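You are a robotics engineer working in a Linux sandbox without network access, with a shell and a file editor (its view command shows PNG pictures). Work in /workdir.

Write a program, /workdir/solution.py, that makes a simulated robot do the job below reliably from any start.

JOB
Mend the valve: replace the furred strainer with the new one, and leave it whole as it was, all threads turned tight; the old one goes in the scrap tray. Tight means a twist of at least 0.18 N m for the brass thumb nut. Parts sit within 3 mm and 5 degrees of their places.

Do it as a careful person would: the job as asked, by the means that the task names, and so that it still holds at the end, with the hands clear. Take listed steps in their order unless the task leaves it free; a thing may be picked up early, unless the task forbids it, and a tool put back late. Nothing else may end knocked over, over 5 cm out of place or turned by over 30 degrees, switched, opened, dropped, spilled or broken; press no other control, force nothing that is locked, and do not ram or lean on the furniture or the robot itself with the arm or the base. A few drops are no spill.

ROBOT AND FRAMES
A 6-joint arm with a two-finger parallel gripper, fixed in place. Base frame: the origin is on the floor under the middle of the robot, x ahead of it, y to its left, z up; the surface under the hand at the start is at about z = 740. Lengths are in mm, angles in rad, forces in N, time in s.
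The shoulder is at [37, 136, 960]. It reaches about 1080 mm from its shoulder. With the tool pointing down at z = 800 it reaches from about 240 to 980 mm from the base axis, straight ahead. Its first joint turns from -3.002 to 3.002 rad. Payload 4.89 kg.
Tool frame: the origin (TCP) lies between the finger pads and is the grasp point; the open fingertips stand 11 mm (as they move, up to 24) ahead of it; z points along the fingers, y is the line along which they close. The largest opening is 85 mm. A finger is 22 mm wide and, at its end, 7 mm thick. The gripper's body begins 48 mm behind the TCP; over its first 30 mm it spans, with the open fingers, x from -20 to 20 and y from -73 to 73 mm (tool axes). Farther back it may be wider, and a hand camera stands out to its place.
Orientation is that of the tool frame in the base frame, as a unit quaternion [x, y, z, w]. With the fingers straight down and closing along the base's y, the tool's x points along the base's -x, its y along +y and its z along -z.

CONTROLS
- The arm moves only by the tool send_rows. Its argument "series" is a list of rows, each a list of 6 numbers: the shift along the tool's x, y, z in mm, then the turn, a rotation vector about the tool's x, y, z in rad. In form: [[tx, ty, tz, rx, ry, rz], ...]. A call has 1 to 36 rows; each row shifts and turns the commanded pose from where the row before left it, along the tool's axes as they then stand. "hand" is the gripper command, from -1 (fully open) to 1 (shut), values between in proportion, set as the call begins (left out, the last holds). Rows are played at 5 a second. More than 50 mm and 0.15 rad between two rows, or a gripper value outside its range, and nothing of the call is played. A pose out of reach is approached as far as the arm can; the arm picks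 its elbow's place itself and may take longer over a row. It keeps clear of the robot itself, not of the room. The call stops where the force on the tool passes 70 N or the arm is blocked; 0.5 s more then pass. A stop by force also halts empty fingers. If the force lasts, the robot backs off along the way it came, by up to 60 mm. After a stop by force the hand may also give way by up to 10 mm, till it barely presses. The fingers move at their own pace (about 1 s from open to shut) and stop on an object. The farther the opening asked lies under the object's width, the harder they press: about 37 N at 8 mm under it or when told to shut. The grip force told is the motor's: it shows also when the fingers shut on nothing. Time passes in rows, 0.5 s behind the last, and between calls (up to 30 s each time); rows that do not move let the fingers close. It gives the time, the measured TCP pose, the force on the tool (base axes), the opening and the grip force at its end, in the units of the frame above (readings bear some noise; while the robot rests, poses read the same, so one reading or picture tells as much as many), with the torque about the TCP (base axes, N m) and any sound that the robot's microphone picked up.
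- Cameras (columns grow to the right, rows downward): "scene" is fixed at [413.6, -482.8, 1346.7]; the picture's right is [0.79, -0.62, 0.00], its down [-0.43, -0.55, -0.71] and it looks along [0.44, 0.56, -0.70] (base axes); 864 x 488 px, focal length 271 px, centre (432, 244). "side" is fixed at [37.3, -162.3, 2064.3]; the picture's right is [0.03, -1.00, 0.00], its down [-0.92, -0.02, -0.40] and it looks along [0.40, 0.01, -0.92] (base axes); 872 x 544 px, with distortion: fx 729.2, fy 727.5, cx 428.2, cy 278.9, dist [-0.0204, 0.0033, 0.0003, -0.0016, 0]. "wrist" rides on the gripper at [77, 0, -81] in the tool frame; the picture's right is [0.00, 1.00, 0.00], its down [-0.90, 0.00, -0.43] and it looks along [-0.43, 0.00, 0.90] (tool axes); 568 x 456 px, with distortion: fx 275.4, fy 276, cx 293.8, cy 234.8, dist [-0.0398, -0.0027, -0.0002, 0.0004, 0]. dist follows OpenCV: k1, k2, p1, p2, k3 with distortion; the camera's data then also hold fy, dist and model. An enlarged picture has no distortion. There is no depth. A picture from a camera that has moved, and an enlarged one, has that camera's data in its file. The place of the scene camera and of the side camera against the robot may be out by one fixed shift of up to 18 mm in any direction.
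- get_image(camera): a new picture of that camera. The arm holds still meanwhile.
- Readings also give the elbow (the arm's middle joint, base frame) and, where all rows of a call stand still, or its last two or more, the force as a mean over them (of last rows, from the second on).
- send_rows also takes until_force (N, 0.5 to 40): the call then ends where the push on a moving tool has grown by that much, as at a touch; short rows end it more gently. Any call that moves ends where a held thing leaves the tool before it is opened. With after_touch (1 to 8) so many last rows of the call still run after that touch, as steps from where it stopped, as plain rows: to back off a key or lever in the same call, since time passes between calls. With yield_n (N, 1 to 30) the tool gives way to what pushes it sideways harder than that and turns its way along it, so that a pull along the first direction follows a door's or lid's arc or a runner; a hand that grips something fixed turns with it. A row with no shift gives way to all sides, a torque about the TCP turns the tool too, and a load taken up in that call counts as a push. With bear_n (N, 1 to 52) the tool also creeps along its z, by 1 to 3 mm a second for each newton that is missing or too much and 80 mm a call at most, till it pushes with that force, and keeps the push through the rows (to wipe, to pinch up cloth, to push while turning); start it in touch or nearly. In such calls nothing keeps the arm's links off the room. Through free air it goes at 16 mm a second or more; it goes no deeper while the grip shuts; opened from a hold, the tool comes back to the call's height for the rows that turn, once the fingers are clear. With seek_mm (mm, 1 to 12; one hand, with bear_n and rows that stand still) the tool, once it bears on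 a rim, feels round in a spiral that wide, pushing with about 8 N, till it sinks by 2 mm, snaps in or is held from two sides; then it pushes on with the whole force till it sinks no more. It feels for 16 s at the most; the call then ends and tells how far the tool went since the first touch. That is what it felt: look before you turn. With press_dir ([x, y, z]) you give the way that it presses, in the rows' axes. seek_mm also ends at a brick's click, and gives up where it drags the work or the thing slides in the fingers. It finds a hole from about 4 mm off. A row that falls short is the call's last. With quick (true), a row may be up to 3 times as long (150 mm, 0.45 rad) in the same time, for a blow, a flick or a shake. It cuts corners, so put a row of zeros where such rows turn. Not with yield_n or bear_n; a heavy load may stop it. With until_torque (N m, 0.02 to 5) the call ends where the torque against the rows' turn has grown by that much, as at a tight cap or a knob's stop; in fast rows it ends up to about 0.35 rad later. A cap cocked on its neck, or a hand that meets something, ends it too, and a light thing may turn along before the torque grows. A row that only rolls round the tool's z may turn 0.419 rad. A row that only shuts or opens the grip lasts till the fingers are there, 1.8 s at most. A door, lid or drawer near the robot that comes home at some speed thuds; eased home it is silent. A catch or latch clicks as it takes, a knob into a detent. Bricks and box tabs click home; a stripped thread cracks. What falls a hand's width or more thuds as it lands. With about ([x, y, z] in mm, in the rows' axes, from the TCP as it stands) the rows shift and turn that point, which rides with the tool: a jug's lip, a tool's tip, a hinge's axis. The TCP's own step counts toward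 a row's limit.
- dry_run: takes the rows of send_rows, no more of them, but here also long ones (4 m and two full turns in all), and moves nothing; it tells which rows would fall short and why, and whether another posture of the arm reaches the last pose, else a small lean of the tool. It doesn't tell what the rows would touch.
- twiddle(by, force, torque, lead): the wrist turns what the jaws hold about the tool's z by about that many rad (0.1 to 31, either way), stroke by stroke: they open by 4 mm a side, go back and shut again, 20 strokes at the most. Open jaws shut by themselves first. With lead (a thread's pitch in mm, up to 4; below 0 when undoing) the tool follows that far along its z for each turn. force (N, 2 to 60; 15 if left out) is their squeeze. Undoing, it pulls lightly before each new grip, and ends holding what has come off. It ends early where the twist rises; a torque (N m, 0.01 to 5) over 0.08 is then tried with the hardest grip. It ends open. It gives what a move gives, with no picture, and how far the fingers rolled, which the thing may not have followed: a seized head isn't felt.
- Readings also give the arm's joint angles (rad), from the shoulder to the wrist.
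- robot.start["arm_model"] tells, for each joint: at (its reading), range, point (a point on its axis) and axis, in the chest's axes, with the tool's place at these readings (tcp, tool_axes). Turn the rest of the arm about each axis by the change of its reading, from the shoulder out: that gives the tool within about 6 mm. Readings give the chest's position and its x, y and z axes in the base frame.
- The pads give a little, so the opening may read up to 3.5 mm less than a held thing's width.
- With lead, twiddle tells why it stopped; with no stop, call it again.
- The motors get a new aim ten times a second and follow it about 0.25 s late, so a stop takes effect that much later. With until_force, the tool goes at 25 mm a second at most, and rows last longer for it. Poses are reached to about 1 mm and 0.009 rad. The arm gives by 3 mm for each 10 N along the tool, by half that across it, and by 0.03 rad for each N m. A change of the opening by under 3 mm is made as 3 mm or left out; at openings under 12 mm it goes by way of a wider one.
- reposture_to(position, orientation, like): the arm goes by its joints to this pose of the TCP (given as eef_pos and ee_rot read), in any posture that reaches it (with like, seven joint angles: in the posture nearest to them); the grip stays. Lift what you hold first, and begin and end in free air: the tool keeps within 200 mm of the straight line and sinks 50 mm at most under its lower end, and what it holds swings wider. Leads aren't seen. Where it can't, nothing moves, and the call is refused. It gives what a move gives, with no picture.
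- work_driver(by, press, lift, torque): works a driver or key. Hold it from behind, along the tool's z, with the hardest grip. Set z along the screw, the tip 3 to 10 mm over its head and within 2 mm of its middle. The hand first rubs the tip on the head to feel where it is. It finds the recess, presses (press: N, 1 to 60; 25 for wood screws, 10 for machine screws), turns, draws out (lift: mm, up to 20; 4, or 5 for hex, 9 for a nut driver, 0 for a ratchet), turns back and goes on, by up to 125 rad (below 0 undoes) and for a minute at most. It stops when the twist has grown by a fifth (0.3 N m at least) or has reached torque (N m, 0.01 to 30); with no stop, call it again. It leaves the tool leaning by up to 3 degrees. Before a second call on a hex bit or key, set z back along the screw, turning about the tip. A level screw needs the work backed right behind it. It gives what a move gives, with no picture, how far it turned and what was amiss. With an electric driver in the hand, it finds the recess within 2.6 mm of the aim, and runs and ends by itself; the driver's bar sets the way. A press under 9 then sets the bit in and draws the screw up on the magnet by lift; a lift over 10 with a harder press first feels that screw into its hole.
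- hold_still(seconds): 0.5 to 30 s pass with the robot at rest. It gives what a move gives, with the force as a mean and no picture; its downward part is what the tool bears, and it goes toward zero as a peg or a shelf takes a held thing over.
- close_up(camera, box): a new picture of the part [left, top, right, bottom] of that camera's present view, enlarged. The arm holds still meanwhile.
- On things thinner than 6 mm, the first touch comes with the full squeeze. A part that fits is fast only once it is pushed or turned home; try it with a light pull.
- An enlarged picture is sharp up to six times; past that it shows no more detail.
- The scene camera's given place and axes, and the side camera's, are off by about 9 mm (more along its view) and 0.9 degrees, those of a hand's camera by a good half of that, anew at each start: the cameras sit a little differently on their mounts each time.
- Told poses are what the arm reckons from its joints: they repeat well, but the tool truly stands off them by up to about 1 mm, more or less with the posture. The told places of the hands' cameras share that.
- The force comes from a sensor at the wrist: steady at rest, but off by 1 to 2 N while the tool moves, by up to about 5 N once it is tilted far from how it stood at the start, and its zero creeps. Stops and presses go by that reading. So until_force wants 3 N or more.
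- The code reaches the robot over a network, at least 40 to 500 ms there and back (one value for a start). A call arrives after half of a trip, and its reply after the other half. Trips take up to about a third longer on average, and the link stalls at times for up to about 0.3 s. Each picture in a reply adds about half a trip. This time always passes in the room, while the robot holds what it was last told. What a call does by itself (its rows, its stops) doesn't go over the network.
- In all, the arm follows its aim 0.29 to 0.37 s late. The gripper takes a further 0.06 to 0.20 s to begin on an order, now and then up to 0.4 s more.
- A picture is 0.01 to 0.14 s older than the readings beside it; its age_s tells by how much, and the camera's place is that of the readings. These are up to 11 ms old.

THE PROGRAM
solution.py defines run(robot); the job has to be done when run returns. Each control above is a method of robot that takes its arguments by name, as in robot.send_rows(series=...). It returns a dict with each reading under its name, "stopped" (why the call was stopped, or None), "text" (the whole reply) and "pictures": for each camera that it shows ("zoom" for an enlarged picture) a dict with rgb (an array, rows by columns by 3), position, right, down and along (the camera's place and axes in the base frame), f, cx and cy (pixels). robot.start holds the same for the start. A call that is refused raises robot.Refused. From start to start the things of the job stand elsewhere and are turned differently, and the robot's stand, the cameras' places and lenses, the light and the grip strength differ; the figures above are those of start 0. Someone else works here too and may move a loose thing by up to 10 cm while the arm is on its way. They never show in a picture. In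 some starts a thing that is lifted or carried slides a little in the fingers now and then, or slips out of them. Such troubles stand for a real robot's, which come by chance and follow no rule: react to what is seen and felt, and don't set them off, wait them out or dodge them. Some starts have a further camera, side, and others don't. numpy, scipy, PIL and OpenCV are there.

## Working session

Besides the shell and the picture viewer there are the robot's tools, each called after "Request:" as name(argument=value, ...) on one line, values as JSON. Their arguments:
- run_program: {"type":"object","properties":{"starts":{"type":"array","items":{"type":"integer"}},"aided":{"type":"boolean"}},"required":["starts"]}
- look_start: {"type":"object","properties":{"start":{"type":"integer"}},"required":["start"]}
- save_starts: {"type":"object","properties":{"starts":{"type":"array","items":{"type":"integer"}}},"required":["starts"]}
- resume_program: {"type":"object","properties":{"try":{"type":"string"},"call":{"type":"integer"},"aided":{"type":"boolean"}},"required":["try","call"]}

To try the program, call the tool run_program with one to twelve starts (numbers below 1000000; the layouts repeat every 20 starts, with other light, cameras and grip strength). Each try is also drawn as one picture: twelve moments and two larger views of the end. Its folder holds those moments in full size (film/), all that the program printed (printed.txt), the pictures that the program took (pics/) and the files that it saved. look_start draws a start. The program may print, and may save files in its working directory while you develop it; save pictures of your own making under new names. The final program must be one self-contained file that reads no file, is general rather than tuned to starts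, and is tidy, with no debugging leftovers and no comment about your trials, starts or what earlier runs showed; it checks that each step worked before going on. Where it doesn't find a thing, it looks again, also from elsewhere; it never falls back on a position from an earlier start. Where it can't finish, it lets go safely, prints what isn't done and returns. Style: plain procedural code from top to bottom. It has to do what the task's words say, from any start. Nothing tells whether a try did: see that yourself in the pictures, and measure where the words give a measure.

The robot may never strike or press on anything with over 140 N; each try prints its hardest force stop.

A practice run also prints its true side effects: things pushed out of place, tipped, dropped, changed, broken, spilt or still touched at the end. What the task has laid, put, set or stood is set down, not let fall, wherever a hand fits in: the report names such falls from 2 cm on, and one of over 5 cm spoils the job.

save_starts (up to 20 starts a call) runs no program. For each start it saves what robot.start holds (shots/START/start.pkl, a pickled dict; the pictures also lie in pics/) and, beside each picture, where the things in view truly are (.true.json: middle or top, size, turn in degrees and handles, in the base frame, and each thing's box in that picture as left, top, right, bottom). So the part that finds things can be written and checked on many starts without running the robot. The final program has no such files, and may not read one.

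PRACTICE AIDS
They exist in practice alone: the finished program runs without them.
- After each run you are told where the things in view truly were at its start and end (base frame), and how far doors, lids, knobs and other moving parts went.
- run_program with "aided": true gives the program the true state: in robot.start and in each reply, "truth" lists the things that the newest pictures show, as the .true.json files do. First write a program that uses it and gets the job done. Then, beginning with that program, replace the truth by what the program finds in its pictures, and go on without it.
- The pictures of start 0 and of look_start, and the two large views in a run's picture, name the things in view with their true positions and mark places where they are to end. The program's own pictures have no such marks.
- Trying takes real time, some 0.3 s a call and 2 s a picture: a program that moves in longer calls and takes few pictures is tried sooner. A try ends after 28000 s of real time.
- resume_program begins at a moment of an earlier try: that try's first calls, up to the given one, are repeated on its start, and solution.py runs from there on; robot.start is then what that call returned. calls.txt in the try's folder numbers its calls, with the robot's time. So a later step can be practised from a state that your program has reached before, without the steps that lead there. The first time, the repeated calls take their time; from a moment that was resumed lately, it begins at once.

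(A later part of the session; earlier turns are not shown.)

View /workdir/v/m_side0.jpg

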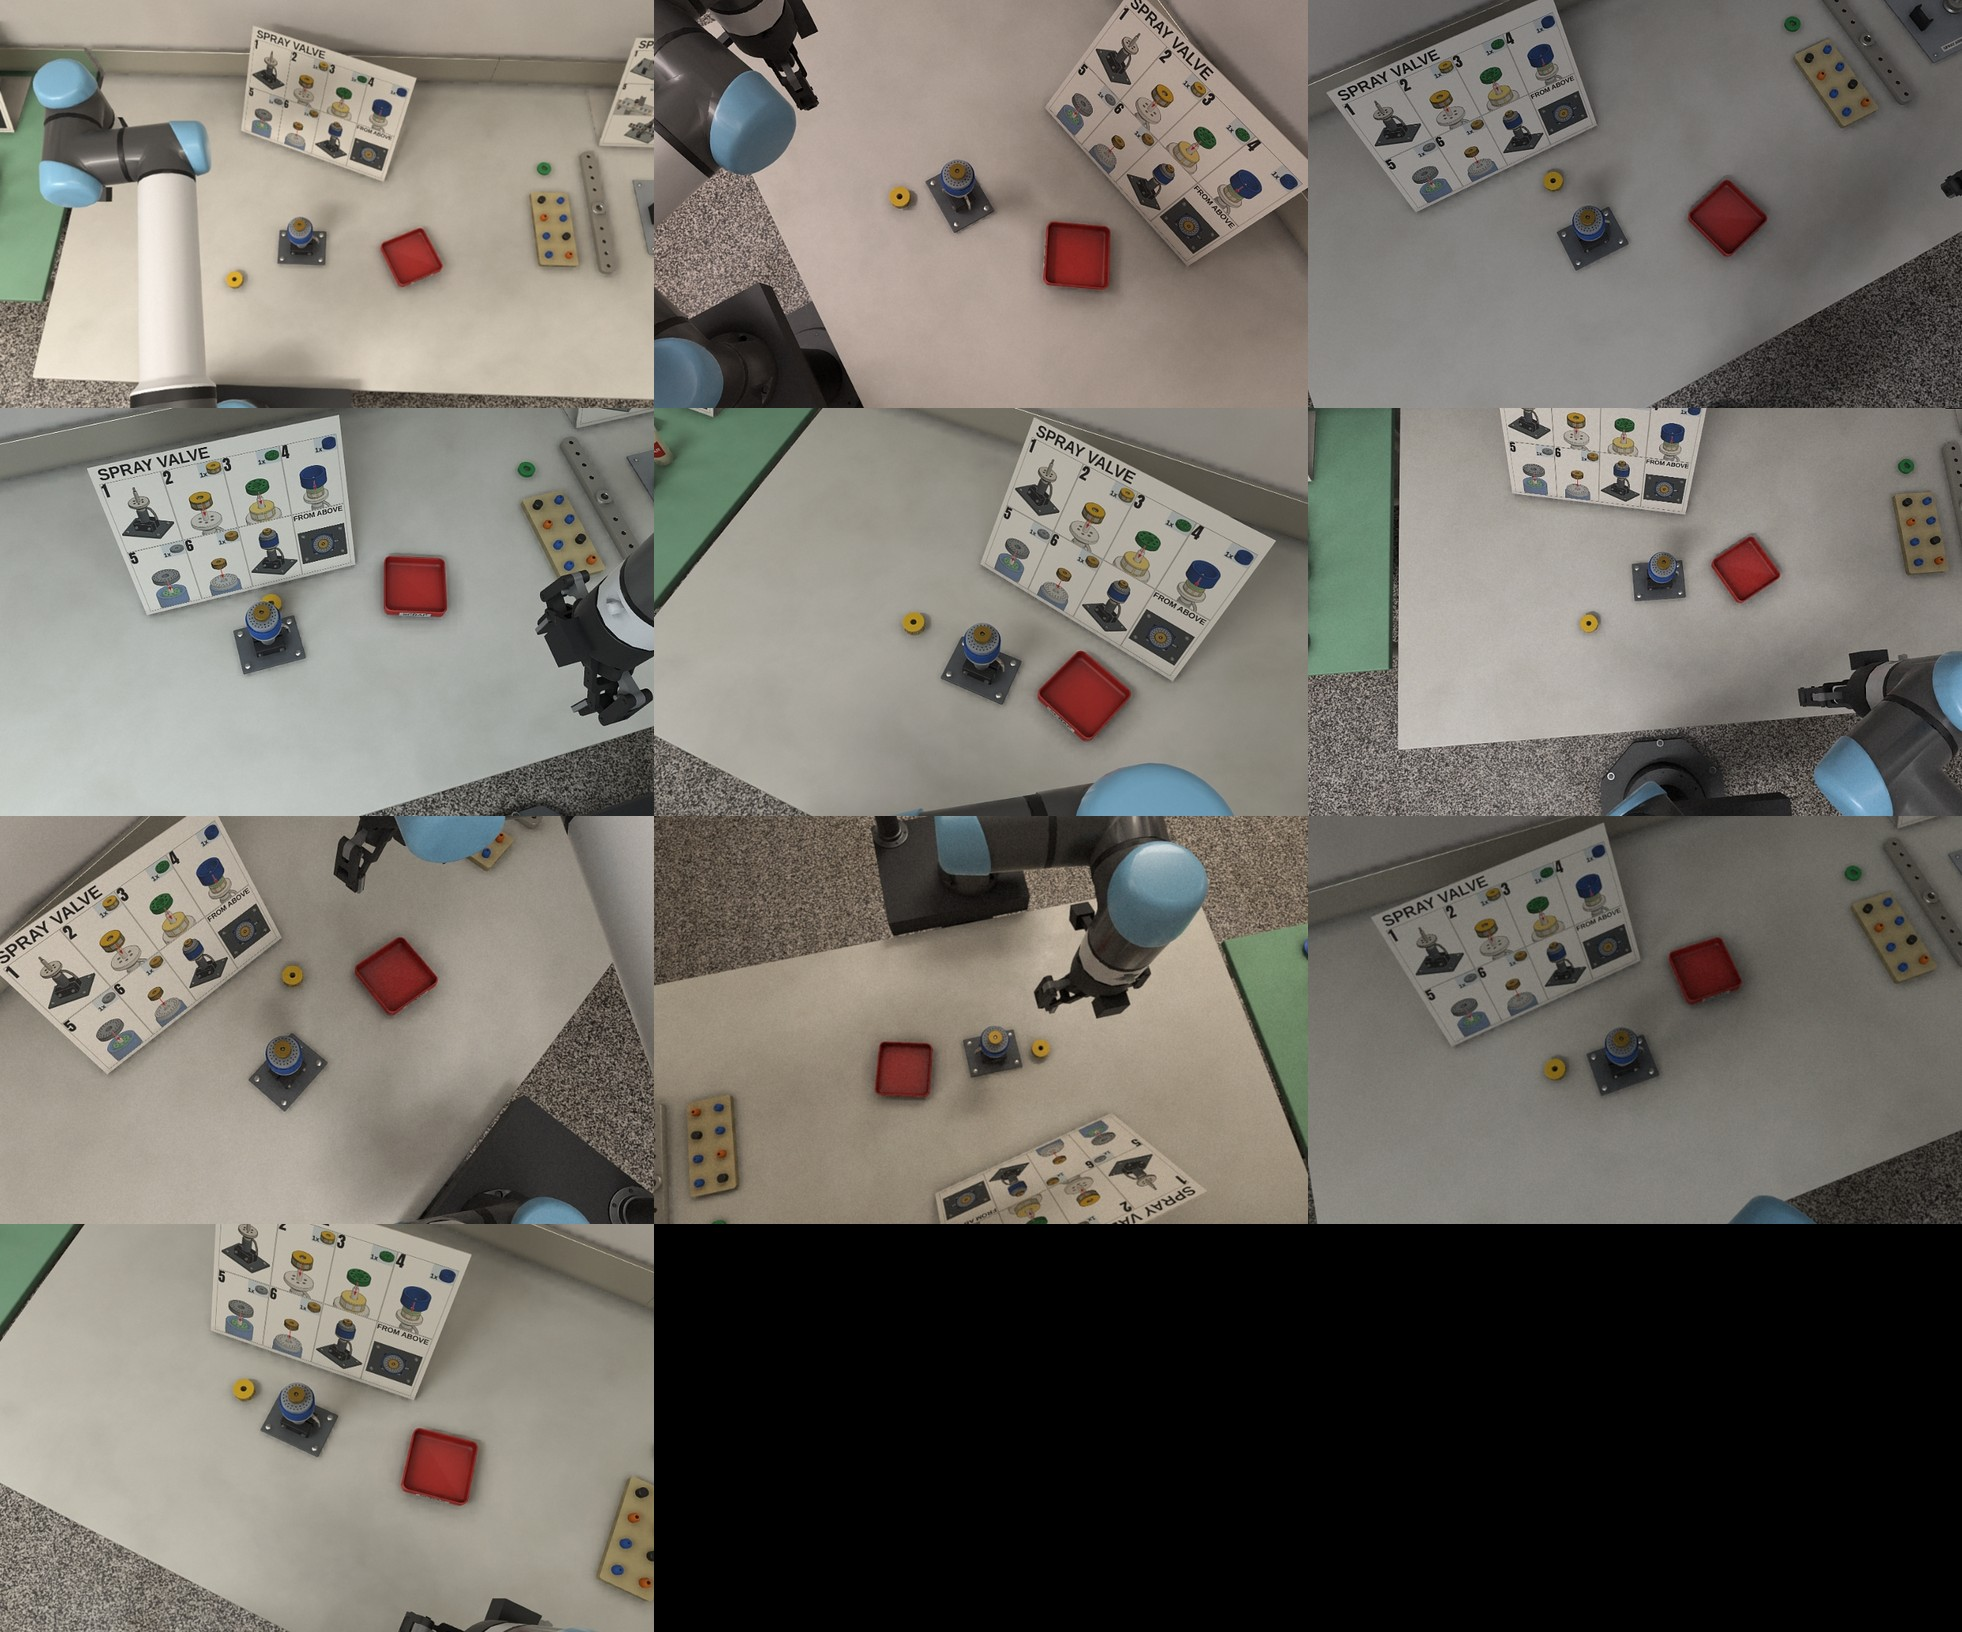

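View /workdir/v/m_side1.jpg

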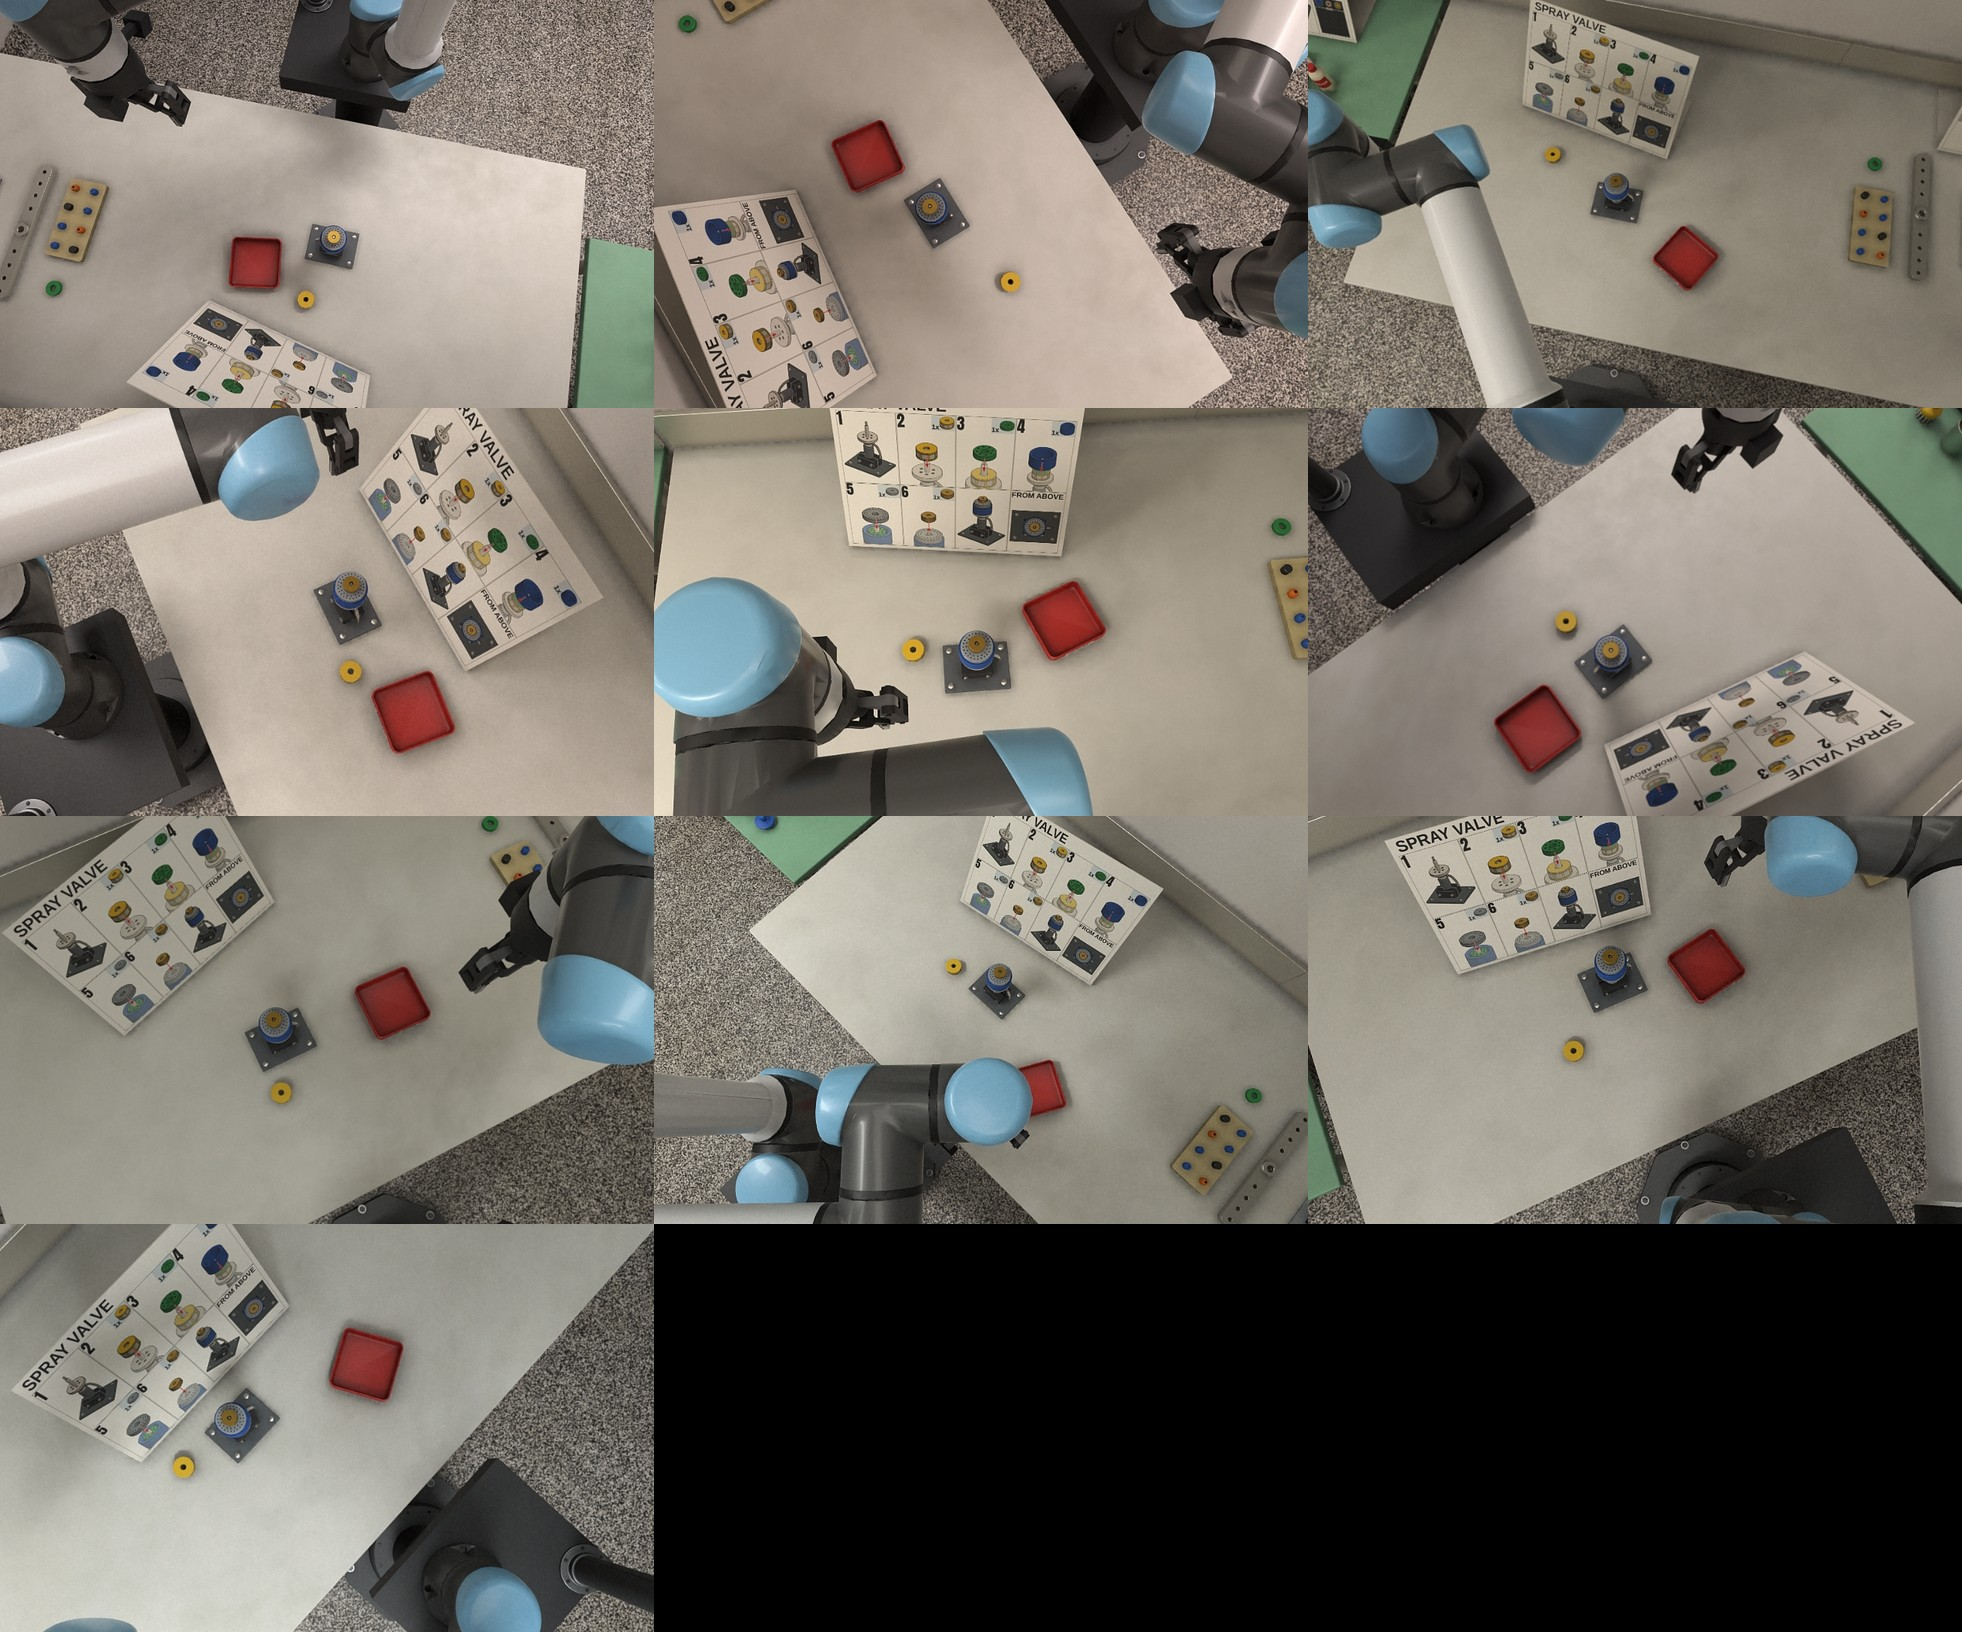

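```bash
cd /workdir; mkdir -p dev; cat > dev/base.py <<'EOF'
import numpy as np, cv2
from scipy.spatial.transform import Rotation as Rot
from PIL import Image
S={}
def note(r):
    S['r']=r; return r
def pose():
    r=S['r']; return np.array(r['eef_pos'],float), Rot.from_quat(r['ee_rot']).as_matrix()
def down(yaw,tilt=0.0):
    # yaw: heading of the tool's -x
    return Rot.from_euler('z',yaw).as_matrix()@np.diag([-1.,1,-1])@Rot.from_euler('y',tilt).as_matrix()
def rows_to(p0,R0,p1,R1,step=40,rstep=0.14):
    rv=Rot.from_matrix(R0.T@R1).as_rotvec()
    n=max(1,int(np.ceil(max(np.linalg.norm(p1-p0)/step,np.linalg.norm(rv)/rstep))))
    rows=[];R=R0
    for i in range(n):
        rows.append([float(v) for v in list(R.T@(p1-p0)/n)+list(rv/n)])
        R=R@Rot.from_rotvec(rv/n).as_matrix()
    return rows
def go(robot,p,R=None,step=40,**kw):
    p0,R0=pose()
    if R is None: R=R0
    rows=rows_to(p0,R0,np.array(p,float),R,step)
    while rows:
        r=note(robot.send_rows(series=rows[:36],**kw)); rows=rows[36:]
        if r['stopped']: break
    return r
def show(tag,r):
    print(tag,'t',r['clock'],r['eef_pos'],r['ee_rot'],'F',r['ft_force'],'T',r['wrist_torque'],'op',r['opening'],r['finger_force'],r['stopped'])
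def save(name,pic):
    Image.fromarray(pic['rgb']).save(name+'.png')
def truth(r,name):
    t=r.get('truth'); t=t['things'] if isinstance(t,dict) else t
    for o in t:
        if o['name']==name: return o
EOF
cat dev/base.py > solution.py; cat >> solution.py <<'EOF'
def run(robot):
    note(robot.start)
    print(robot.start['truth'])
    r=robot.close_up(camera='side',box=[100,10,480,290]); print(r['text']); print({k:(v if k!='pictures' else {c:{a:b for a,b in p.items() if a!='rgb'} for c,p in v.items()}) for k,v in r.items()})
    v=np.array(truth(robot.start,'brass thumb nut')['centre'])
    r=go(robot,[v[0],v[1],1100],down(-np.pi/2)); print(r['text']); print(r.keys(), r['pictures'].keys())
    r=robot.get_image(camera='wrist')
    r=go(robot,[v[0],v[1]+40,1050],down(-np.pi/2,0.8))
    r=robot.get_image(camera='wrist')
    r=go(robot,[v[0],v[1],1050],down(-np.pi/2))
    r=go(robot,[v[0],v[1],930],down(-np.pi/2)); show('a',r)
    r=robot.get_image(camera='wrist')
    r=robot.close_up(camera='wrist',box=[194,150,394,350]); print(r['text'])
    r=go(robot,[v[0],v[1]+90,930],down(-np.pi/2)); show('a',r)
    r=go(robot,[v[0],v[1]+90,840],down(-np.pi/2,0.5)); show('a',r)
    r=robot.get_image(camera='wrist')
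    print(r['truth'])
EOF
```

```text
(no output)
```

Request:
run_program(starts=[3], aided=true)

```text
start 3: the program ran to its end; ended at 11 s after 12 calls; force stops 0; side effects: valve nut is still touched; picture: runs/002_start3/film.png
truly, at the start (base frame, mm): new strainer middle [537.0, -734.0, 749.0], turned 3.0 degrees; blue bumper ring middle [560.0, -659.0, 858.0], turned -180.0 degrees; spray face middle [560.0, -659.0, 876.0], turned -180.0 degrees; brass thumb nut middle [560.0, -659.0, 889.0], turned -180.0 degrees; scrap tray top [258.0, -696.0, 744.0], turned 162.0 degrees
truly, at the end (base frame, mm): new strainer middle [537.0, -734.0, 749.0], turned 3.0 degrees; blue bumper ring middle [560.0, -659.0, 858.0], turned -180.0 degrees; spray face middle [560.0, -659.0, 876.0], turned -180.0 degrees; brass thumb nut middle [560.0, -659.0, 889.0], turned -180.0 degrees; scrap tray top [258.0, -696.0, 744.0], turned 162.0 degrees; leaflet middle [563.0, -875.0, 873.0], turned 180.0 degrees; scrap tray middle [258.0, -696.0, 752.0], turned 162.0 degrees
659.0, 889.0], 'size': [27.0, 27.0, 15.0], 'yaw': -180.0, 'tilt': 0, 'foot_top_z': [881.0, 896.0]}, {'name': 'scrap tray', 'top': [258.0, -696.0, 744.0], 'size': [114.0, 114.0], 'yaw': 162.0}], 'pictures': {'zoom': {'position': array([ 558.9, -295.7, 1717.8]), 'right': array([-0.9588,  0.2842,  0.    ]), 'down': array([ 0.2616,  0.8825, -0.3909]), 'along': array([-0.1111, -0.3748, -0.9204]), 'f': 1408.5, 'cx': 703.9, 'cy': 523.4, 'age_s': 0.122}}}
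clock: 3.3
eef_pos: [559.8, -658.8, 1100.3]
ee_rot: [0.708, 0.706, -0.001, -0.001]
ft_force: [0.5, 0.7, -0.1]
wrist_torque: [-0.11, 0.07, -0.02]
opening: 85.1
finger_force: 0.2
joint angles: [-1.084, 0.976, 0.0, 0.218, 1.192, 1.573, 0.489]
elbow: [231.1, -307.9, 1198.0]
joints allow a turn about the tool's z of: [2.443, -3.491]
chest position: [-0.0, -0.0, 959.9]
chest axes: [[1.0, 0.0, 0.0], [0.0, 1.0, 0.0], [0.0, 0.0, 1.0]]
dict_keys(['stopped', 'text', 'clock', 'eef_pos', 'ee_rot', 'ft_force', 'wrist_torque', 'opening', 'finger_force', 'joint angles', 'elbow', "joints allow a turn about the tool's z of", 'chest position', 'chest axes', 'truth', 'pictures']) dict_keys([])
a t 7.2 [559.9, -659.8, 930.1] [0.707, 0.707, -0.001, -0.001] F [0.3, -0.4, -0.1] T [0.05, 0.03, 0.0] op 85.1 0.0 None
2.24 times; it has an f, cx and cy of its own
a t 8.8 [559.7, -568.9, 929.7] [0.707, 0.707, -0.001, 0.001] F [-0.4, -0.1, -0.1] T [0.03, -0.08, -0.02] op 85.1 0.1 None
a t 10.4 [561.6, -568.5, 845.5] [0.689, 0.687, 0.165, -0.161] F [-0.5, 8.0, 13.0] T [-1.54, 0.2, -0.11] op 85.1 0.1 None
[{'name': 'new strainer', 'centre': [537.0, -734.0, 749.0], 'size': [40.0, 40.0, 18.0], 'yaw': 3.0, 'tilt': 0, 'foot_top_z': [740.0, 758.0]}, {'name': 'blue bumper ring', 'centre': [560.0, -659.0, 858.0], 'size': [59.0, 59.0, 27.0], 'yaw': -180.0, 'tilt': 0, 'foot_top_z': [844.0, 871.0]}, {'name': 'spray face', 'centre': [560.0, -659.0, 876.0], 'size': [52.0, 52.0, 10.0], 'yaw': -180.0, 'tilt': 0, 'foot_top_z': [871.0, 881.0]}, {'name': 'brass thumb nut', 'centre': [560.0, -659.0, 889.0], 'size': [27.0, 27.0, 15.0], 'yaw': -180.0, 'tilt': 0, 'foot_top_z': [881.0, 896.0]}, {'name': 'scrap tray', 'top': [258.0, -696.0, 744.0], 'size': [114.0, 114.0], 'yaw': 162.0}, {'name': 'leaflet', 'centre': [563.0,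 -875.0, 873.0], 'size': [420.0, 193.0, 265.0], 'yaw': 180.0, 'tilt': 0, 'foot_top_z': [740.0, 1005.0]}, {'name': 'scrap tray', 'centre': [258.0, -696.0, 752.0], 'size': [120.0, 120.0, 25.0], 'yaw': 162.0, 'tilt': 0, 'foot_top_z': [740.0, 765.0]}]
```

```bash
cd /workdir; ls -R runs/002_start3; cat runs/002_start3/calls.txt; cat runs/002_start3/pics/*zoom*.json
```

```text
runs/002_start3:
calls.txt
film
film.png
pics
printed.txt
solution.py

runs/002_start3/film:
00_0s.png
01_0s.png
02_0s.png
03_6s.png
04_6s.png
05_6s.png
06_6s.png
07_6s.png
08_6s.png
09_11s.png
10_11s.png
11_11s.png

runs/002_start3/pics:
000_scene.json
000_scene.png
000_side.json
000_side.png
000_wrist.json
000_wrist.png
001_zoom.json
001_zoom.png
003_wrist.json
003_wrist.png
005_wrist.json
005_wrist.png
009_wrist.json
009_wrist.png
010_zoom.json
010_zoom.png
013_wrist.json
013_wrist.png
1 0.1 s close_up
2 3.3 s send_rows
3 3.4 s get_image
4 4.4 s send_rows
5 4.5 s get_image
6 5.8 s send_rows
7 7.2 s send_rows
8 7.3 s get_image
9 7.4 s close_up
10 8.8 s send_rows
11 10.4 s send_rows
12 10.4 s get_image
{"position": [558.9, -295.7, 1717.8], "right": [-0.9588, 0.2842, 0.0], "down": [0.2616, 0.8825, -0.3909], "along": [-0.1111, -0.3748, -0.9204], "f": 1408.5, "cx": 703.9, "cy": 523.4, "age_s": 0.122}{"position": [560.2, -582.7, 1011.1], "right": [1.0, 0.0004, -0.001], "down": [0.0006, -0.9021, 0.4316], "along": [-0.0007, -0.4316, -0.9021], "f": 617.9, "cx": 283.6, "cy": 191.6, "age_s": 0.122}
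```

View /workdir/runs/002_start3/pics/001_zoom.png

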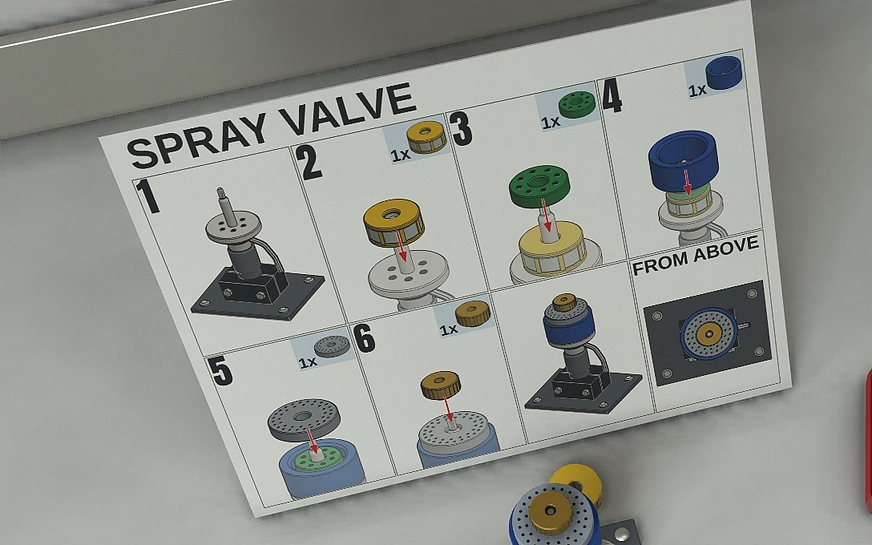

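```bash
cd /workdir; cat > dev/mont.py <<'EOF'
import sys
from PIL import Image, ImageDraw
out=sys.argv[1]; cols=int(sys.argv[2]); sc=float(sys.argv[3]); fs=sys.argv[4:]
ims=[Image.open(f).convert('RGB') for f in fs]
w=int(max(i.size[0] for i in ims)*sc);h=int(max(i.size[1] for i in ims)*sc)
rows=(len(ims)+cols-1)//cols
M=Image.new('RGB',(w*cols,h*rows))
for k,im in enumerate(ims):
    t=im.resize((int(im.size[0]*sc),int(im.size[1]*sc)),Image.LANCZOS)
    ImageDraw.Draw(t).text((3,3),'/'.join(fs[k].replace('/pics','').split('/')[-2:]),fill=(255,0,255))
    M.paste(t,((k%cols)*w,(k//cols)*h))
M.save(out,quality=92)
EOF
cd runs/002_start3/pics; python3 /workdir/dev/mont.py /workdir/v/a.jpg 3 1 003_wrist.png 005_wrist.png 009_wrist.png 010_zoom.png 013_wrist.png
```

```text
(no output)
```

View /workdir/v/a.jpg

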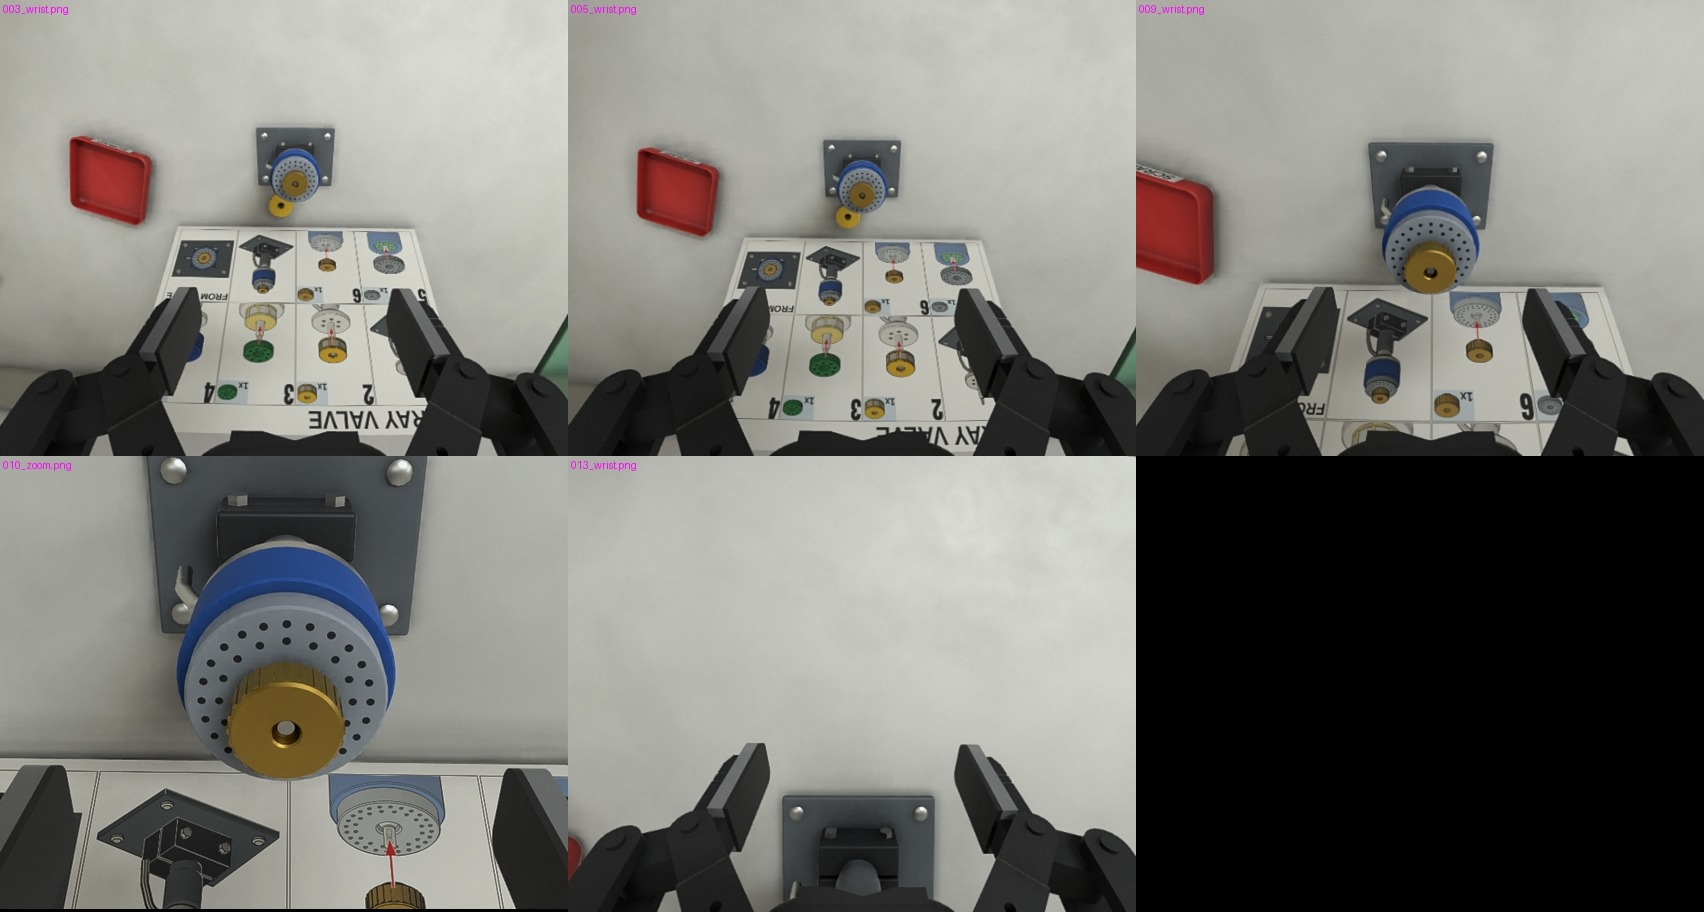

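```bash
cd /workdir; cat dev/base.py > solution.py; cat >> solution.py <<'EOF'
def hand(w): return float(np.clip(1-2*w/85,-1,1))
Z=[[0]*6]
def run(robot):
    note(robot.start)
    v=np.array(truth(robot.start,'brass thumb nut')['centre'])
    R=down(0)
    r=go(robot,[v[0]-150,v[1]+100,1000],R)
    for w in (85,60,52,40,27,0):
        r=go(robot,[v[0]-150,v[1]+100,772],R,hand=hand(w))
        r=note(robot.send_rows(series=Z*5)); show('w',r)
        r=note(robot.send_rows(series=[[0,0,1,0,0,0]]*30,until_force=4)); show('touch',r)
        r=note(robot.hold_still(seconds=0.5)); show('  still',r)
    r=go(robot,[v[0]-150,v[1]+100,950],R,hand=-1)
    r=go(robot,[v[0],v[1],950],R,hand=hand(45))
    r=go(robot,[v[0],v[1],907],R); show('at',r)
    robot.get_image(camera='wrist')
    r=note(robot.twiddle(by=-3,lead=-1,force=30,torque=0.6)); print(r['text']); show('tw',r)
    r=robot.get_image(camera='wrist'); print(truth(r,'brass thumb nut'))
    for i in range(4):
        r=note(robot.twiddle(by=-12,lead=-1,force=20)); print(r['text']); show('tw',r)
        r=robot.get_image(camera='wrist'); print(truth(r,'brass thumb nut'))
        if r['finger_force']>5: break
EOF
```

```text
(no output)
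```

Request:
run_program(starts=[16], aided=true)

```text
start 16: the program crashed; ended at 139 s after 33 calls; force stops 0; side effects: none; picture: runs/003_start16/film.png
truly, at the start (base frame, mm): new strainer middle [559.0, 55.0, 749.0], turned -116.0 degrees; blue bumper ring middle [659.0, 10.0, 858.0], turned -90.0 degrees; spray face middle [659.0, 10.0, 876.0], turned -90.0 degrees; brass thumb nut middle [659.0, 10.0, 889.0], turned -90.0 degrees; scrap tray top [625.0, -224.0, 744.0], turned -92.0 degrees
truly, at the end (base frame, mm): new strainer middle [559.0, 55.0, 749.0], turned -116.0 degrees; blue bumper ring middle [659.0, 10.0, 858.0], turned -90.0 degrees; spray face middle [659.0, 10.0, 876.0], turned -90.0 degrees; brass thumb nut middle [659.0, 10.0, 891.0], turned 49.0 degrees; scrap tray top [625.0, -224.0, 744.0], turned -92.0 degrees; scrap tray middle [625.0, -224.0, 752.0], turned -92.0 degrees; leaflet middle [964.0, 122.0, 873.0], turned -71.0 degrees
ng as the tool got
  still t 42.5 [509.5, 110.7, 763.8] [0.0, 1.0, 0.0, 0.0] F [-0.3, 0.2, 0.4] T [-0.05, -0.05, 0.01] op 27.2 0.0 None
w t 45.6 [508.2, 109.6, 771.5] [0.0, 1.0, 0.0, 0.0] F [0.0, 0.0, -0.2] T [-0.01, 0.0, -0.01] op 0.0 25.5 None
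touch t 48.3 [508.4, 109.4, 764.0] [0.0, 1.0, 0.0, 0.0] F [-0.3, -0.1, 0.6] T [0.0, -0.01, 0.01] op 0.0 25.4 stopped in row 10: the force on the tool changed by as much as was asked; the commanded pose now lies on the row's line, as far along as the tool got
  still t 49.4 [508.4, 109.4, 764.0] [0.0, 1.0, 0.0, 0.0] F [-0.1, -0.1, 0.4] T [-0.01, -0.02, 0.0] op 0.0 25.2 None
at t 53.8 [658.8, 10.4, 907.2] [0.0, 1.0, 0.001, 0.003] F [0.1, -0.1, 0.0] T [-0.01, 0.01, 0.01] op 45.2 0.1 None
clock: 77.3
eef_pos: [658.8, 9.7, 908.1]
ee_rot: [-0.438, 0.899, -0.004, 0.003]
ft_force: [-0.4, 0.2, 0.0]
mean force: [-0.25, -0.31, 0.16]
wrist_torque: [-0.05, -0.06, 0.0]
opening: 40.8
finger_force: 0.0
joint angles: [-0.208, 0.36, 0.0, 1.773, 2.143, 1.574, -1.115]
elbow: [208.1, -24.0, 1357.9]
chest position: [0.1, 0.1, 960.0]
chest axes: [[1.0, 0.0, 0.0], [0.0, 1.0, 0.0], [0.0, 0.0, 1.0]]
fingers rolled: -3.002
strokes: 3
tw t 77.3 [658.8, 9.7, 908.1] [-0.438, 0.899, -0.004, 0.003] F [-0.4, 0.2, 0.0] T [-0.05, -0.06, 0.0] op 40.8 0.0 None
{'name': 'brass thumb nut', 'centre': [659.0, 10.0, 889.0], 'size': [27.0, 27.0, 15.0], 'yaw': 82.0, 'tilt': 0, 'foot_top_z': [882.0, 897.0]}
clock: 139.2
eef_pos: [658.5, 9.7, 911.2]
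ee_rot: [-0.169, 0.986, -0.006, 0.005]
ft_force: [-0.1, -0.2, 0.4]
mean force: [-0.33, -0.08, 0.42]
wrist_torque: [0.02, -0.02, -0.01]
opening: 40.8
finger_force: 0.1
joint angles: [-0.206, 0.354, 0.0, 1.772, 2.14, 1.58, -0.546]
elbow: [205.9, -23.1, 1359.1]
chest position: [0.1, 0.1, 960.0]
chest axes: [[1.0, 0.0, 0.0], [0.0, 1.0, 0.0], [0.0, 0.0, 1.0]]
fingers rolled: -12.008
strokes: 6
tw t 139.2 [658.5, 9.7, 911.2] [-0.169, 0.986, -0.006, 0.005] F [-0.1, -0.2, 0.4] T [0.02, -0.02, -0.01] op 40.8 0.1 None
{'name': 'brass thumb nut', 'centre': [659.0, 10.0, 891.0], 'size': [27.0, 27.0, 15.0], 'yaw': 49.0, 'tilt': 0, 'foot_top_z': [884.0, 899.0]}
Traceback (most recent call last):
  File "solution.py", line 57, in run
    if r['finger_force']>5: break
       ~^^^^^^^^^^^^^^^^
KeyError: 'finger_force'
```

```bash
cd /workdir; d=$(ls -d runs/* | tail -1); grep -v -E "^(chest|elbow|joint|ee_rot|eef_pos|clock|ft_force|wrist_torque|opening|finger_force)" $d/printed.txt; ls $d/pics/*.png
```

```text
w t 6.6 [509.3, 109.9, 772.0] [0.0, 1.0, 0.0, 0.0] F [0.1, 0.0, 0.4] T [-0.01, 0.01, 0.0] op 85.2 0.1 None
touch t 11.9 [509.7, 110.0, 751.0] [0.0, 1.0, 0.0, 0.0] F [0.1, 0.2, 1.1] T [-0.05, 0.02, 0.01] op 85.2 0.1 stopped in row 24: the force on the tool changed by as much as was asked; the commanded pose now lies on the row's line, as far along as the tool got
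  still t 13.0 [509.7, 110.0, 751.0] [0.0, 1.0, 0.0, 0.0] F [-0.1, -0.1, 1.1] T [0.0, -0.01, 0.01] op 85.2 0.1 None
w t 16.2 [508.7, 110.0, 772.2] [0.0, 1.0, 0.0, 0.0] F [-0.5, -0.4, -0.7] T [0.04, -0.08, 0.0] op 60.0 0.0 None
touch t 19.8 [508.7, 110.1, 759.0] [0.0, 1.0, 0.0, 0.0] F [0.1, 0.6, 0.3] T [-0.11, 0.0, 0.0] op 60.0 0.1 stopped in row 15: the force on the tool changed by as much as was asked; the commanded pose now lies on the row's line, as far along as the tool got
  still t 20.9 [508.7, 110.1, 759.0] [0.0, 1.0, 0.0, 0.0] F [-0.2, 0.3, 0.6] T [-0.06, -0.04, 0.0] op 60.0 0.0 None
w t 24.0 [508.8, 110.0, 772.2] [0.0, 1.0, 0.0, 0.0] F [-0.3, 0.1, 0.1] T [-0.03, -0.05, -0.01] op 52.4 0.1 None
touch t 27.3 [508.7, 110.1, 760.7] [0.0, 1.0, 0.0, 0.0] F [0.0, -0.1, 0.3] T [0.01, 0.0, 0.01] op 52.4 0.0 stopped in row 14: the force on the tool changed by as much as was asked; the commanded pose now lies on the row's line, as far along as the tool got
  still t 28.4 [508.8, 110.1, 760.7] [0.0, 1.0, 0.0, 0.0] F [-0.1, -0.1, 0.6] T [0.0, -0.01, 0.01] op 52.4 0.0 None
w t 31.5 [508.8, 109.1, 771.5] [0.0, 1.0, 0.0, 0.0] F [-0.5, -0.1, 0.1] T [0.0, -0.08, -0.01] op 40.4 0.2 None
touch t 34.5 [509.1, 109.1, 762.5] [0.0, 1.0, 0.0, 0.0] F [-0.6, 0.0, 0.4] T [-0.02, -0.08, 0.0] op 40.4 0.1 stopped in row 12: the force on the tool changed by as much as was asked; the commanded pose now lies on the row's line, as far along as the tool got
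  still t 35.6 [509.1, 109.1, 762.5] [0.0, 1.0, 0.0, 0.0] F [-0.5, 0.0, 0.2] T [-0.02, -0.08, 0.01] op 40.4 0.1 None
w t 38.7 [509.2, 110.5, 771.6] [0.0, 1.0, 0.0, 0.0] F [-0.3, 0.2, -0.2] T [-0.06, -0.05, -0.01] op 27.2 0.1 None
touch t 41.4 [509.4, 110.7, 763.8] [0.0, 1.0, 0.0, 0.0] F [-0.4, -0.1, 0.5] T [0.0, -0.06, 0.0] op 27.2 0.0 stopped in row 10: the force on the tool changed by as much as was asked; the commanded pose now lies on the row's line, as far along as the tool got
  still t 42.5 [509.5, 110.7, 763.8] [0.0, 1.0, 0.0, 0.0] F [-0.3, 0.2, 0.4] T [-0.05, -0.05, 0.01] op 27.2 0.0 None
w t 45.6 [508.2, 109.6, 771.5] [0.0, 1.0, 0.0, 0.0] F [0.0, 0.0, -0.2] T [-0.01, 0.0, -0.01] op 0.0 25.5 None
touch t 48.3 [508.4, 109.4, 764.0] [0.0, 1.0, 0.0, 0.0] F [-0.3, -0.1, 0.6] T [0.0, -0.01, 0.01] op 0.0 25.4 stopped in row 10: the force on the tool changed by as much as was asked; the commanded pose now lies on the row's line, as far along as the tool got
  still t 49.4 [508.4, 109.4, 764.0] [0.0, 1.0, 0.0, 0.0] F [-0.1, -0.1, 0.4] T [-0.01, -0.02, 0.0] op 0.0 25.2 None
at t 53.8 [658.8, 10.4, 907.2] [0.0, 1.0, 0.001, 0.003] F [0.1, -0.1, 0.0] T [-0.01, 0.01, 0.01] op 45.2 0.1 None
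mean force: [-0.25, -0.31, 0.16]
fingers rolled: -3.002
strokes: 3
tw t 77.3 [658.8, 9.7, 908.1] [-0.438, 0.899, -0.004, 0.003] F [-0.4, 0.2, 0.0] T [-0.05, -0.06, 0.0] op 40.8 0.0 None
{'name': 'brass thumb nut', 'centre': [659.0, 10.0, 889.0], 'size': [27.0, 27.0, 15.0], 'yaw': 82.0, 'tilt': 0, 'foot_top_z': [882.0, 897.0]}
mean force: [-0.33, -0.08, 0.42]
fingers rolled: -12.008
strokes: 6
tw t 139.2 [658.5, 9.7, 911.2] [-0.169, 0.986, -0.006, 0.005] F [-0.1, -0.2, 0.4] T [0.02, -0.02, -0.01] op 40.8 0.1 None
{'name': 'brass thumb nut', 'centre': [659.0, 10.0, 891.0], 'size': [27.0, 27.0, 15.0], 'yaw': 49.0, 'tilt': 0, 'foot_top_z': [884.0, 899.0]}
Traceback (most recent call last):
  File "solution.py", line 57, in run
    if r['finger_force']>5: break
       ~^^^^^^^^^^^^^^^^
KeyError: 'finger_force'
runs/003_start16/pics/000_scene.png
runs/003_start16/pics/000_side.png
runs/003_start16/pics/000_wrist.png
runs/003_start16/pics/037_wrist.png
runs/003_start16/pics/040_wrist.png
runs/003_start16/pics/043_wrist.png
```

```bash
cd /workdir; tail -5 runs/003_start16/calls.txt; cat dev/base.py > solution.py; cat >> solution.py <<'EOF'
def hand(w): return float(np.clip(1-2*w/85,-1,1))
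Z=[[0]*6]
def brief(r): print([l for l in r['text'].split('\n') if not l.startswith(('chest','elbow','ee_rot','eef_pos','clock','ft_f','wrist_t','opening','finger_f'))])
def run(robot):
    note(robot.start)
    for i in range(8):
        r=note(robot.twiddle(by=-12,lead=-1,force=20)); brief(r); show('tw',r)
        q=robot.get_image(camera='wrist'); print(truth(q,'brass thumb nut'))
        if r['finger_force']>5: break
    print(r.keys())
    p,R=pose()
    r=go(robot,p+[0,0,30],step=10); show('up',r)
    q=robot.get_image(camera='wrist'); print(q['truth'])
    q=robot.close_up(camera='wrist',box=[194,200,394,400])
EOF
```

```text
29 53.8 s get_image
30 77.3 s twiddle
31 77.4 s get_image
32 139.2 s twiddle
33 139.2 s get_image
```

Request:
resume_program(try="003_start16", call=32, aided=true)

```text
start 16: the program ran to its end; ended at 279 s after 9 calls; force stops 0; side effects: valve nut is still touched; picture: runs/004_start16/film.png
truly, at the start (base frame, mm): new strainer middle [559.0, 55.0, 749.0], turned -116.0 degrees; blue bumper ring middle [659.0, 10.0, 858.0], turned -90.0 degrees; spray face middle [659.0, 10.0, 876.0], turned -90.0 degrees; brass thumb nut middle [659.0, 10.0, 889.0], turned -90.0 degrees; scrap tray top [625.0, -224.0, 744.0], turned -92.0 degrees
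truly, at the end (base frame, mm): new strainer middle [559.0, 55.0, 749.0], turned -116.0 degrees; blue bumper ring middle [659.0, 10.0, 858.0], turned -90.0 degrees; spray face middle [659.0, 10.0, 876.0], turned -90.0 degrees; brass thumb nut middle [659.0, 10.0, 930.0], turned 163.0 degrees; scrap tray top [625.0, -224.0, 744.0], turned -92.0 degrees; scrap tray middle [625.0, -224.0, 752.0], turned -92.0 degrees; leaflet middle [964.0, 122.0, 873.0], turned -71.0 degrees
763, 2.126, 1.588, 0.019]', 'fingers rolled: -12.008', 'strokes: 6']
tw t 204.2 [659.1, 9.9, 915.1] [0.11, 0.994, -0.009, 0.005] F [0.1, 0.5, 0.0] T [-0.09, 0.01, -0.01] op 40.8 0.0 None
{'name': 'brass thumb nut', 'centre': [659.0, 10.0, 893.0], 'size': [27.0, 27.0, 15.0], 'yaw': 17.0, 'tilt': 0, 'foot_top_z': [885.0, 900.0]}
['mean force: [-0.03, 0.62, 0.09]', 'joint angles: [-0.202, 0.349, 0.0, 1.759, 2.121, 1.587, -2.552]', 'fingers rolled: -12.008', 'strokes: 5']
tw t 259.5 [658.9, 9.8, 917.7] [0.922, -0.386, 0.008, 0.007] F [-0.2, 0.7, 0.2] T [-0.11, -0.03, 0.0] op 40.8 0.0 None
{'name': 'brass thumb nut', 'centre': [659.0, 10.0, 895.0], 'size': [27.0, 27.0, 15.0], 'yaw': -17.0, 'tilt': 0, 'foot_top_z': [887.0, 902.0]}
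['joint angles: [-0.202, 0.344, 0.0, 1.752, 2.105, 1.585, -2.552]', 'fingers rolled: -3.142', 'strokes: 2', 'stopped: it has come off its thread and is still held']
tw t 277.4 [659.1, 10.4, 922.8] [0.923, -0.386, 0.006, 0.005] F [-0.2, 1.1, -0.8] T [-0.17, -0.02, 0.0] op 26.8 33.7 it has come off its thread and is still held
{'name': 'brass thumb nut', 'centre': [659.0, 10.0, 900.0], 'size': [27.0, 27.0, 15.0], 'yaw': 163.0, 'tilt': 2, 'foot_top_z': [891.0, 908.0]}
dict_keys(['stopped', 'text', 'clock', 'eef_pos', 'ee_rot', 'ft_force', 'wrist_torque', 'opening', 'finger_force', 'joint angles', 'elbow', 'chest position', 'chest axes', 'fingers rolled', 'strokes', 'truth', 'pictures'])
up t 278.8 [659.0, 10.2, 953.2] [0.923, -0.386, 0.006, 0.005] F [-0.2, 0.7, -1.0] T [-0.12, -0.04, -0.01] op 26.8 33.4 None
[{'name': 'new strainer', 'centre': [559.0, 55.0, 749.0], 'size': [40.0, 40.0, 18.0], 'yaw': -116.0, 'tilt': 0, 'foot_top_z': [740.0, 758.0]}, {'name': 'blue bumper ring', 'centre': [659.0, 10.0, 858.0], 'size': [59.0, 59.0, 27.0], 'yaw': -90.0, 'tilt': 0, 'foot_top_z': [844.0, 871.0]}, {'name': 'spray face', 'centre': [659.0, 10.0, 876.0], 'size': [52.0, 52.0, 10.0], 'yaw': -90.0, 'tilt': 0, 'foot_top_z': [871.0, 881.0]}, {'name': 'brass thumb nut', 'centre': [659.0, 10.0, 930.0], 'size': [27.0, 27.0, 15.0], 'yaw': 163.0, 'tilt': 2, 'foot_top_z': [922.0, 938.0]}, {'name': 'scrap tray', 'top': [625.0, -224.0, 744.0], 'size': [114.0, 114.0], 'yaw': -92.0}, {'name': 'scrap tray', 'centre': [625.0, -224.0, 752.0], 'size': [120.0, 120.0, 25.0], 'yaw': -92.0, 'tilt': 0, 'foot_top_z': [740.0, 765.0]}, {'name': 'leaflet', 'centre': [964.0, 122.0, 873.0], 'size': [420.0, 193.0, 265.0], 'yaw': -71.0, 'tilt': 0, 'foot_top_z': [740.0, 1005.0]}]
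```

```bash
cd /workdir; cat runs/004_start16/calls.txt | tail -12; ls runs/004_start16/pics/*.png; cd runs/004_start16/pics;  python3 /workdir/dev/mont.py /workdir/v/a.jpg 3 1 $(ls *.png | tail -3)
```

```text
30 77.3 s twiddle
31 77.4 s get_image
32 139.2 s twiddle
33 204.2 s twiddle
34 204.2 s get_image
35 259.5 s twiddle
36 259.6 s get_image
37 277.4 s twiddle
38 277.5 s get_image
39 278.8 s send_rows
40 278.9 s get_image
41 279.0 s close_up
runs/004_start16/pics/046_wrist.png
runs/004_start16/pics/049_wrist.png
runs/004_start16/pics/052_wrist.png
runs/004_start16/pics/054_wrist.png
runs/004_start16/pics/055_zoom.png
```

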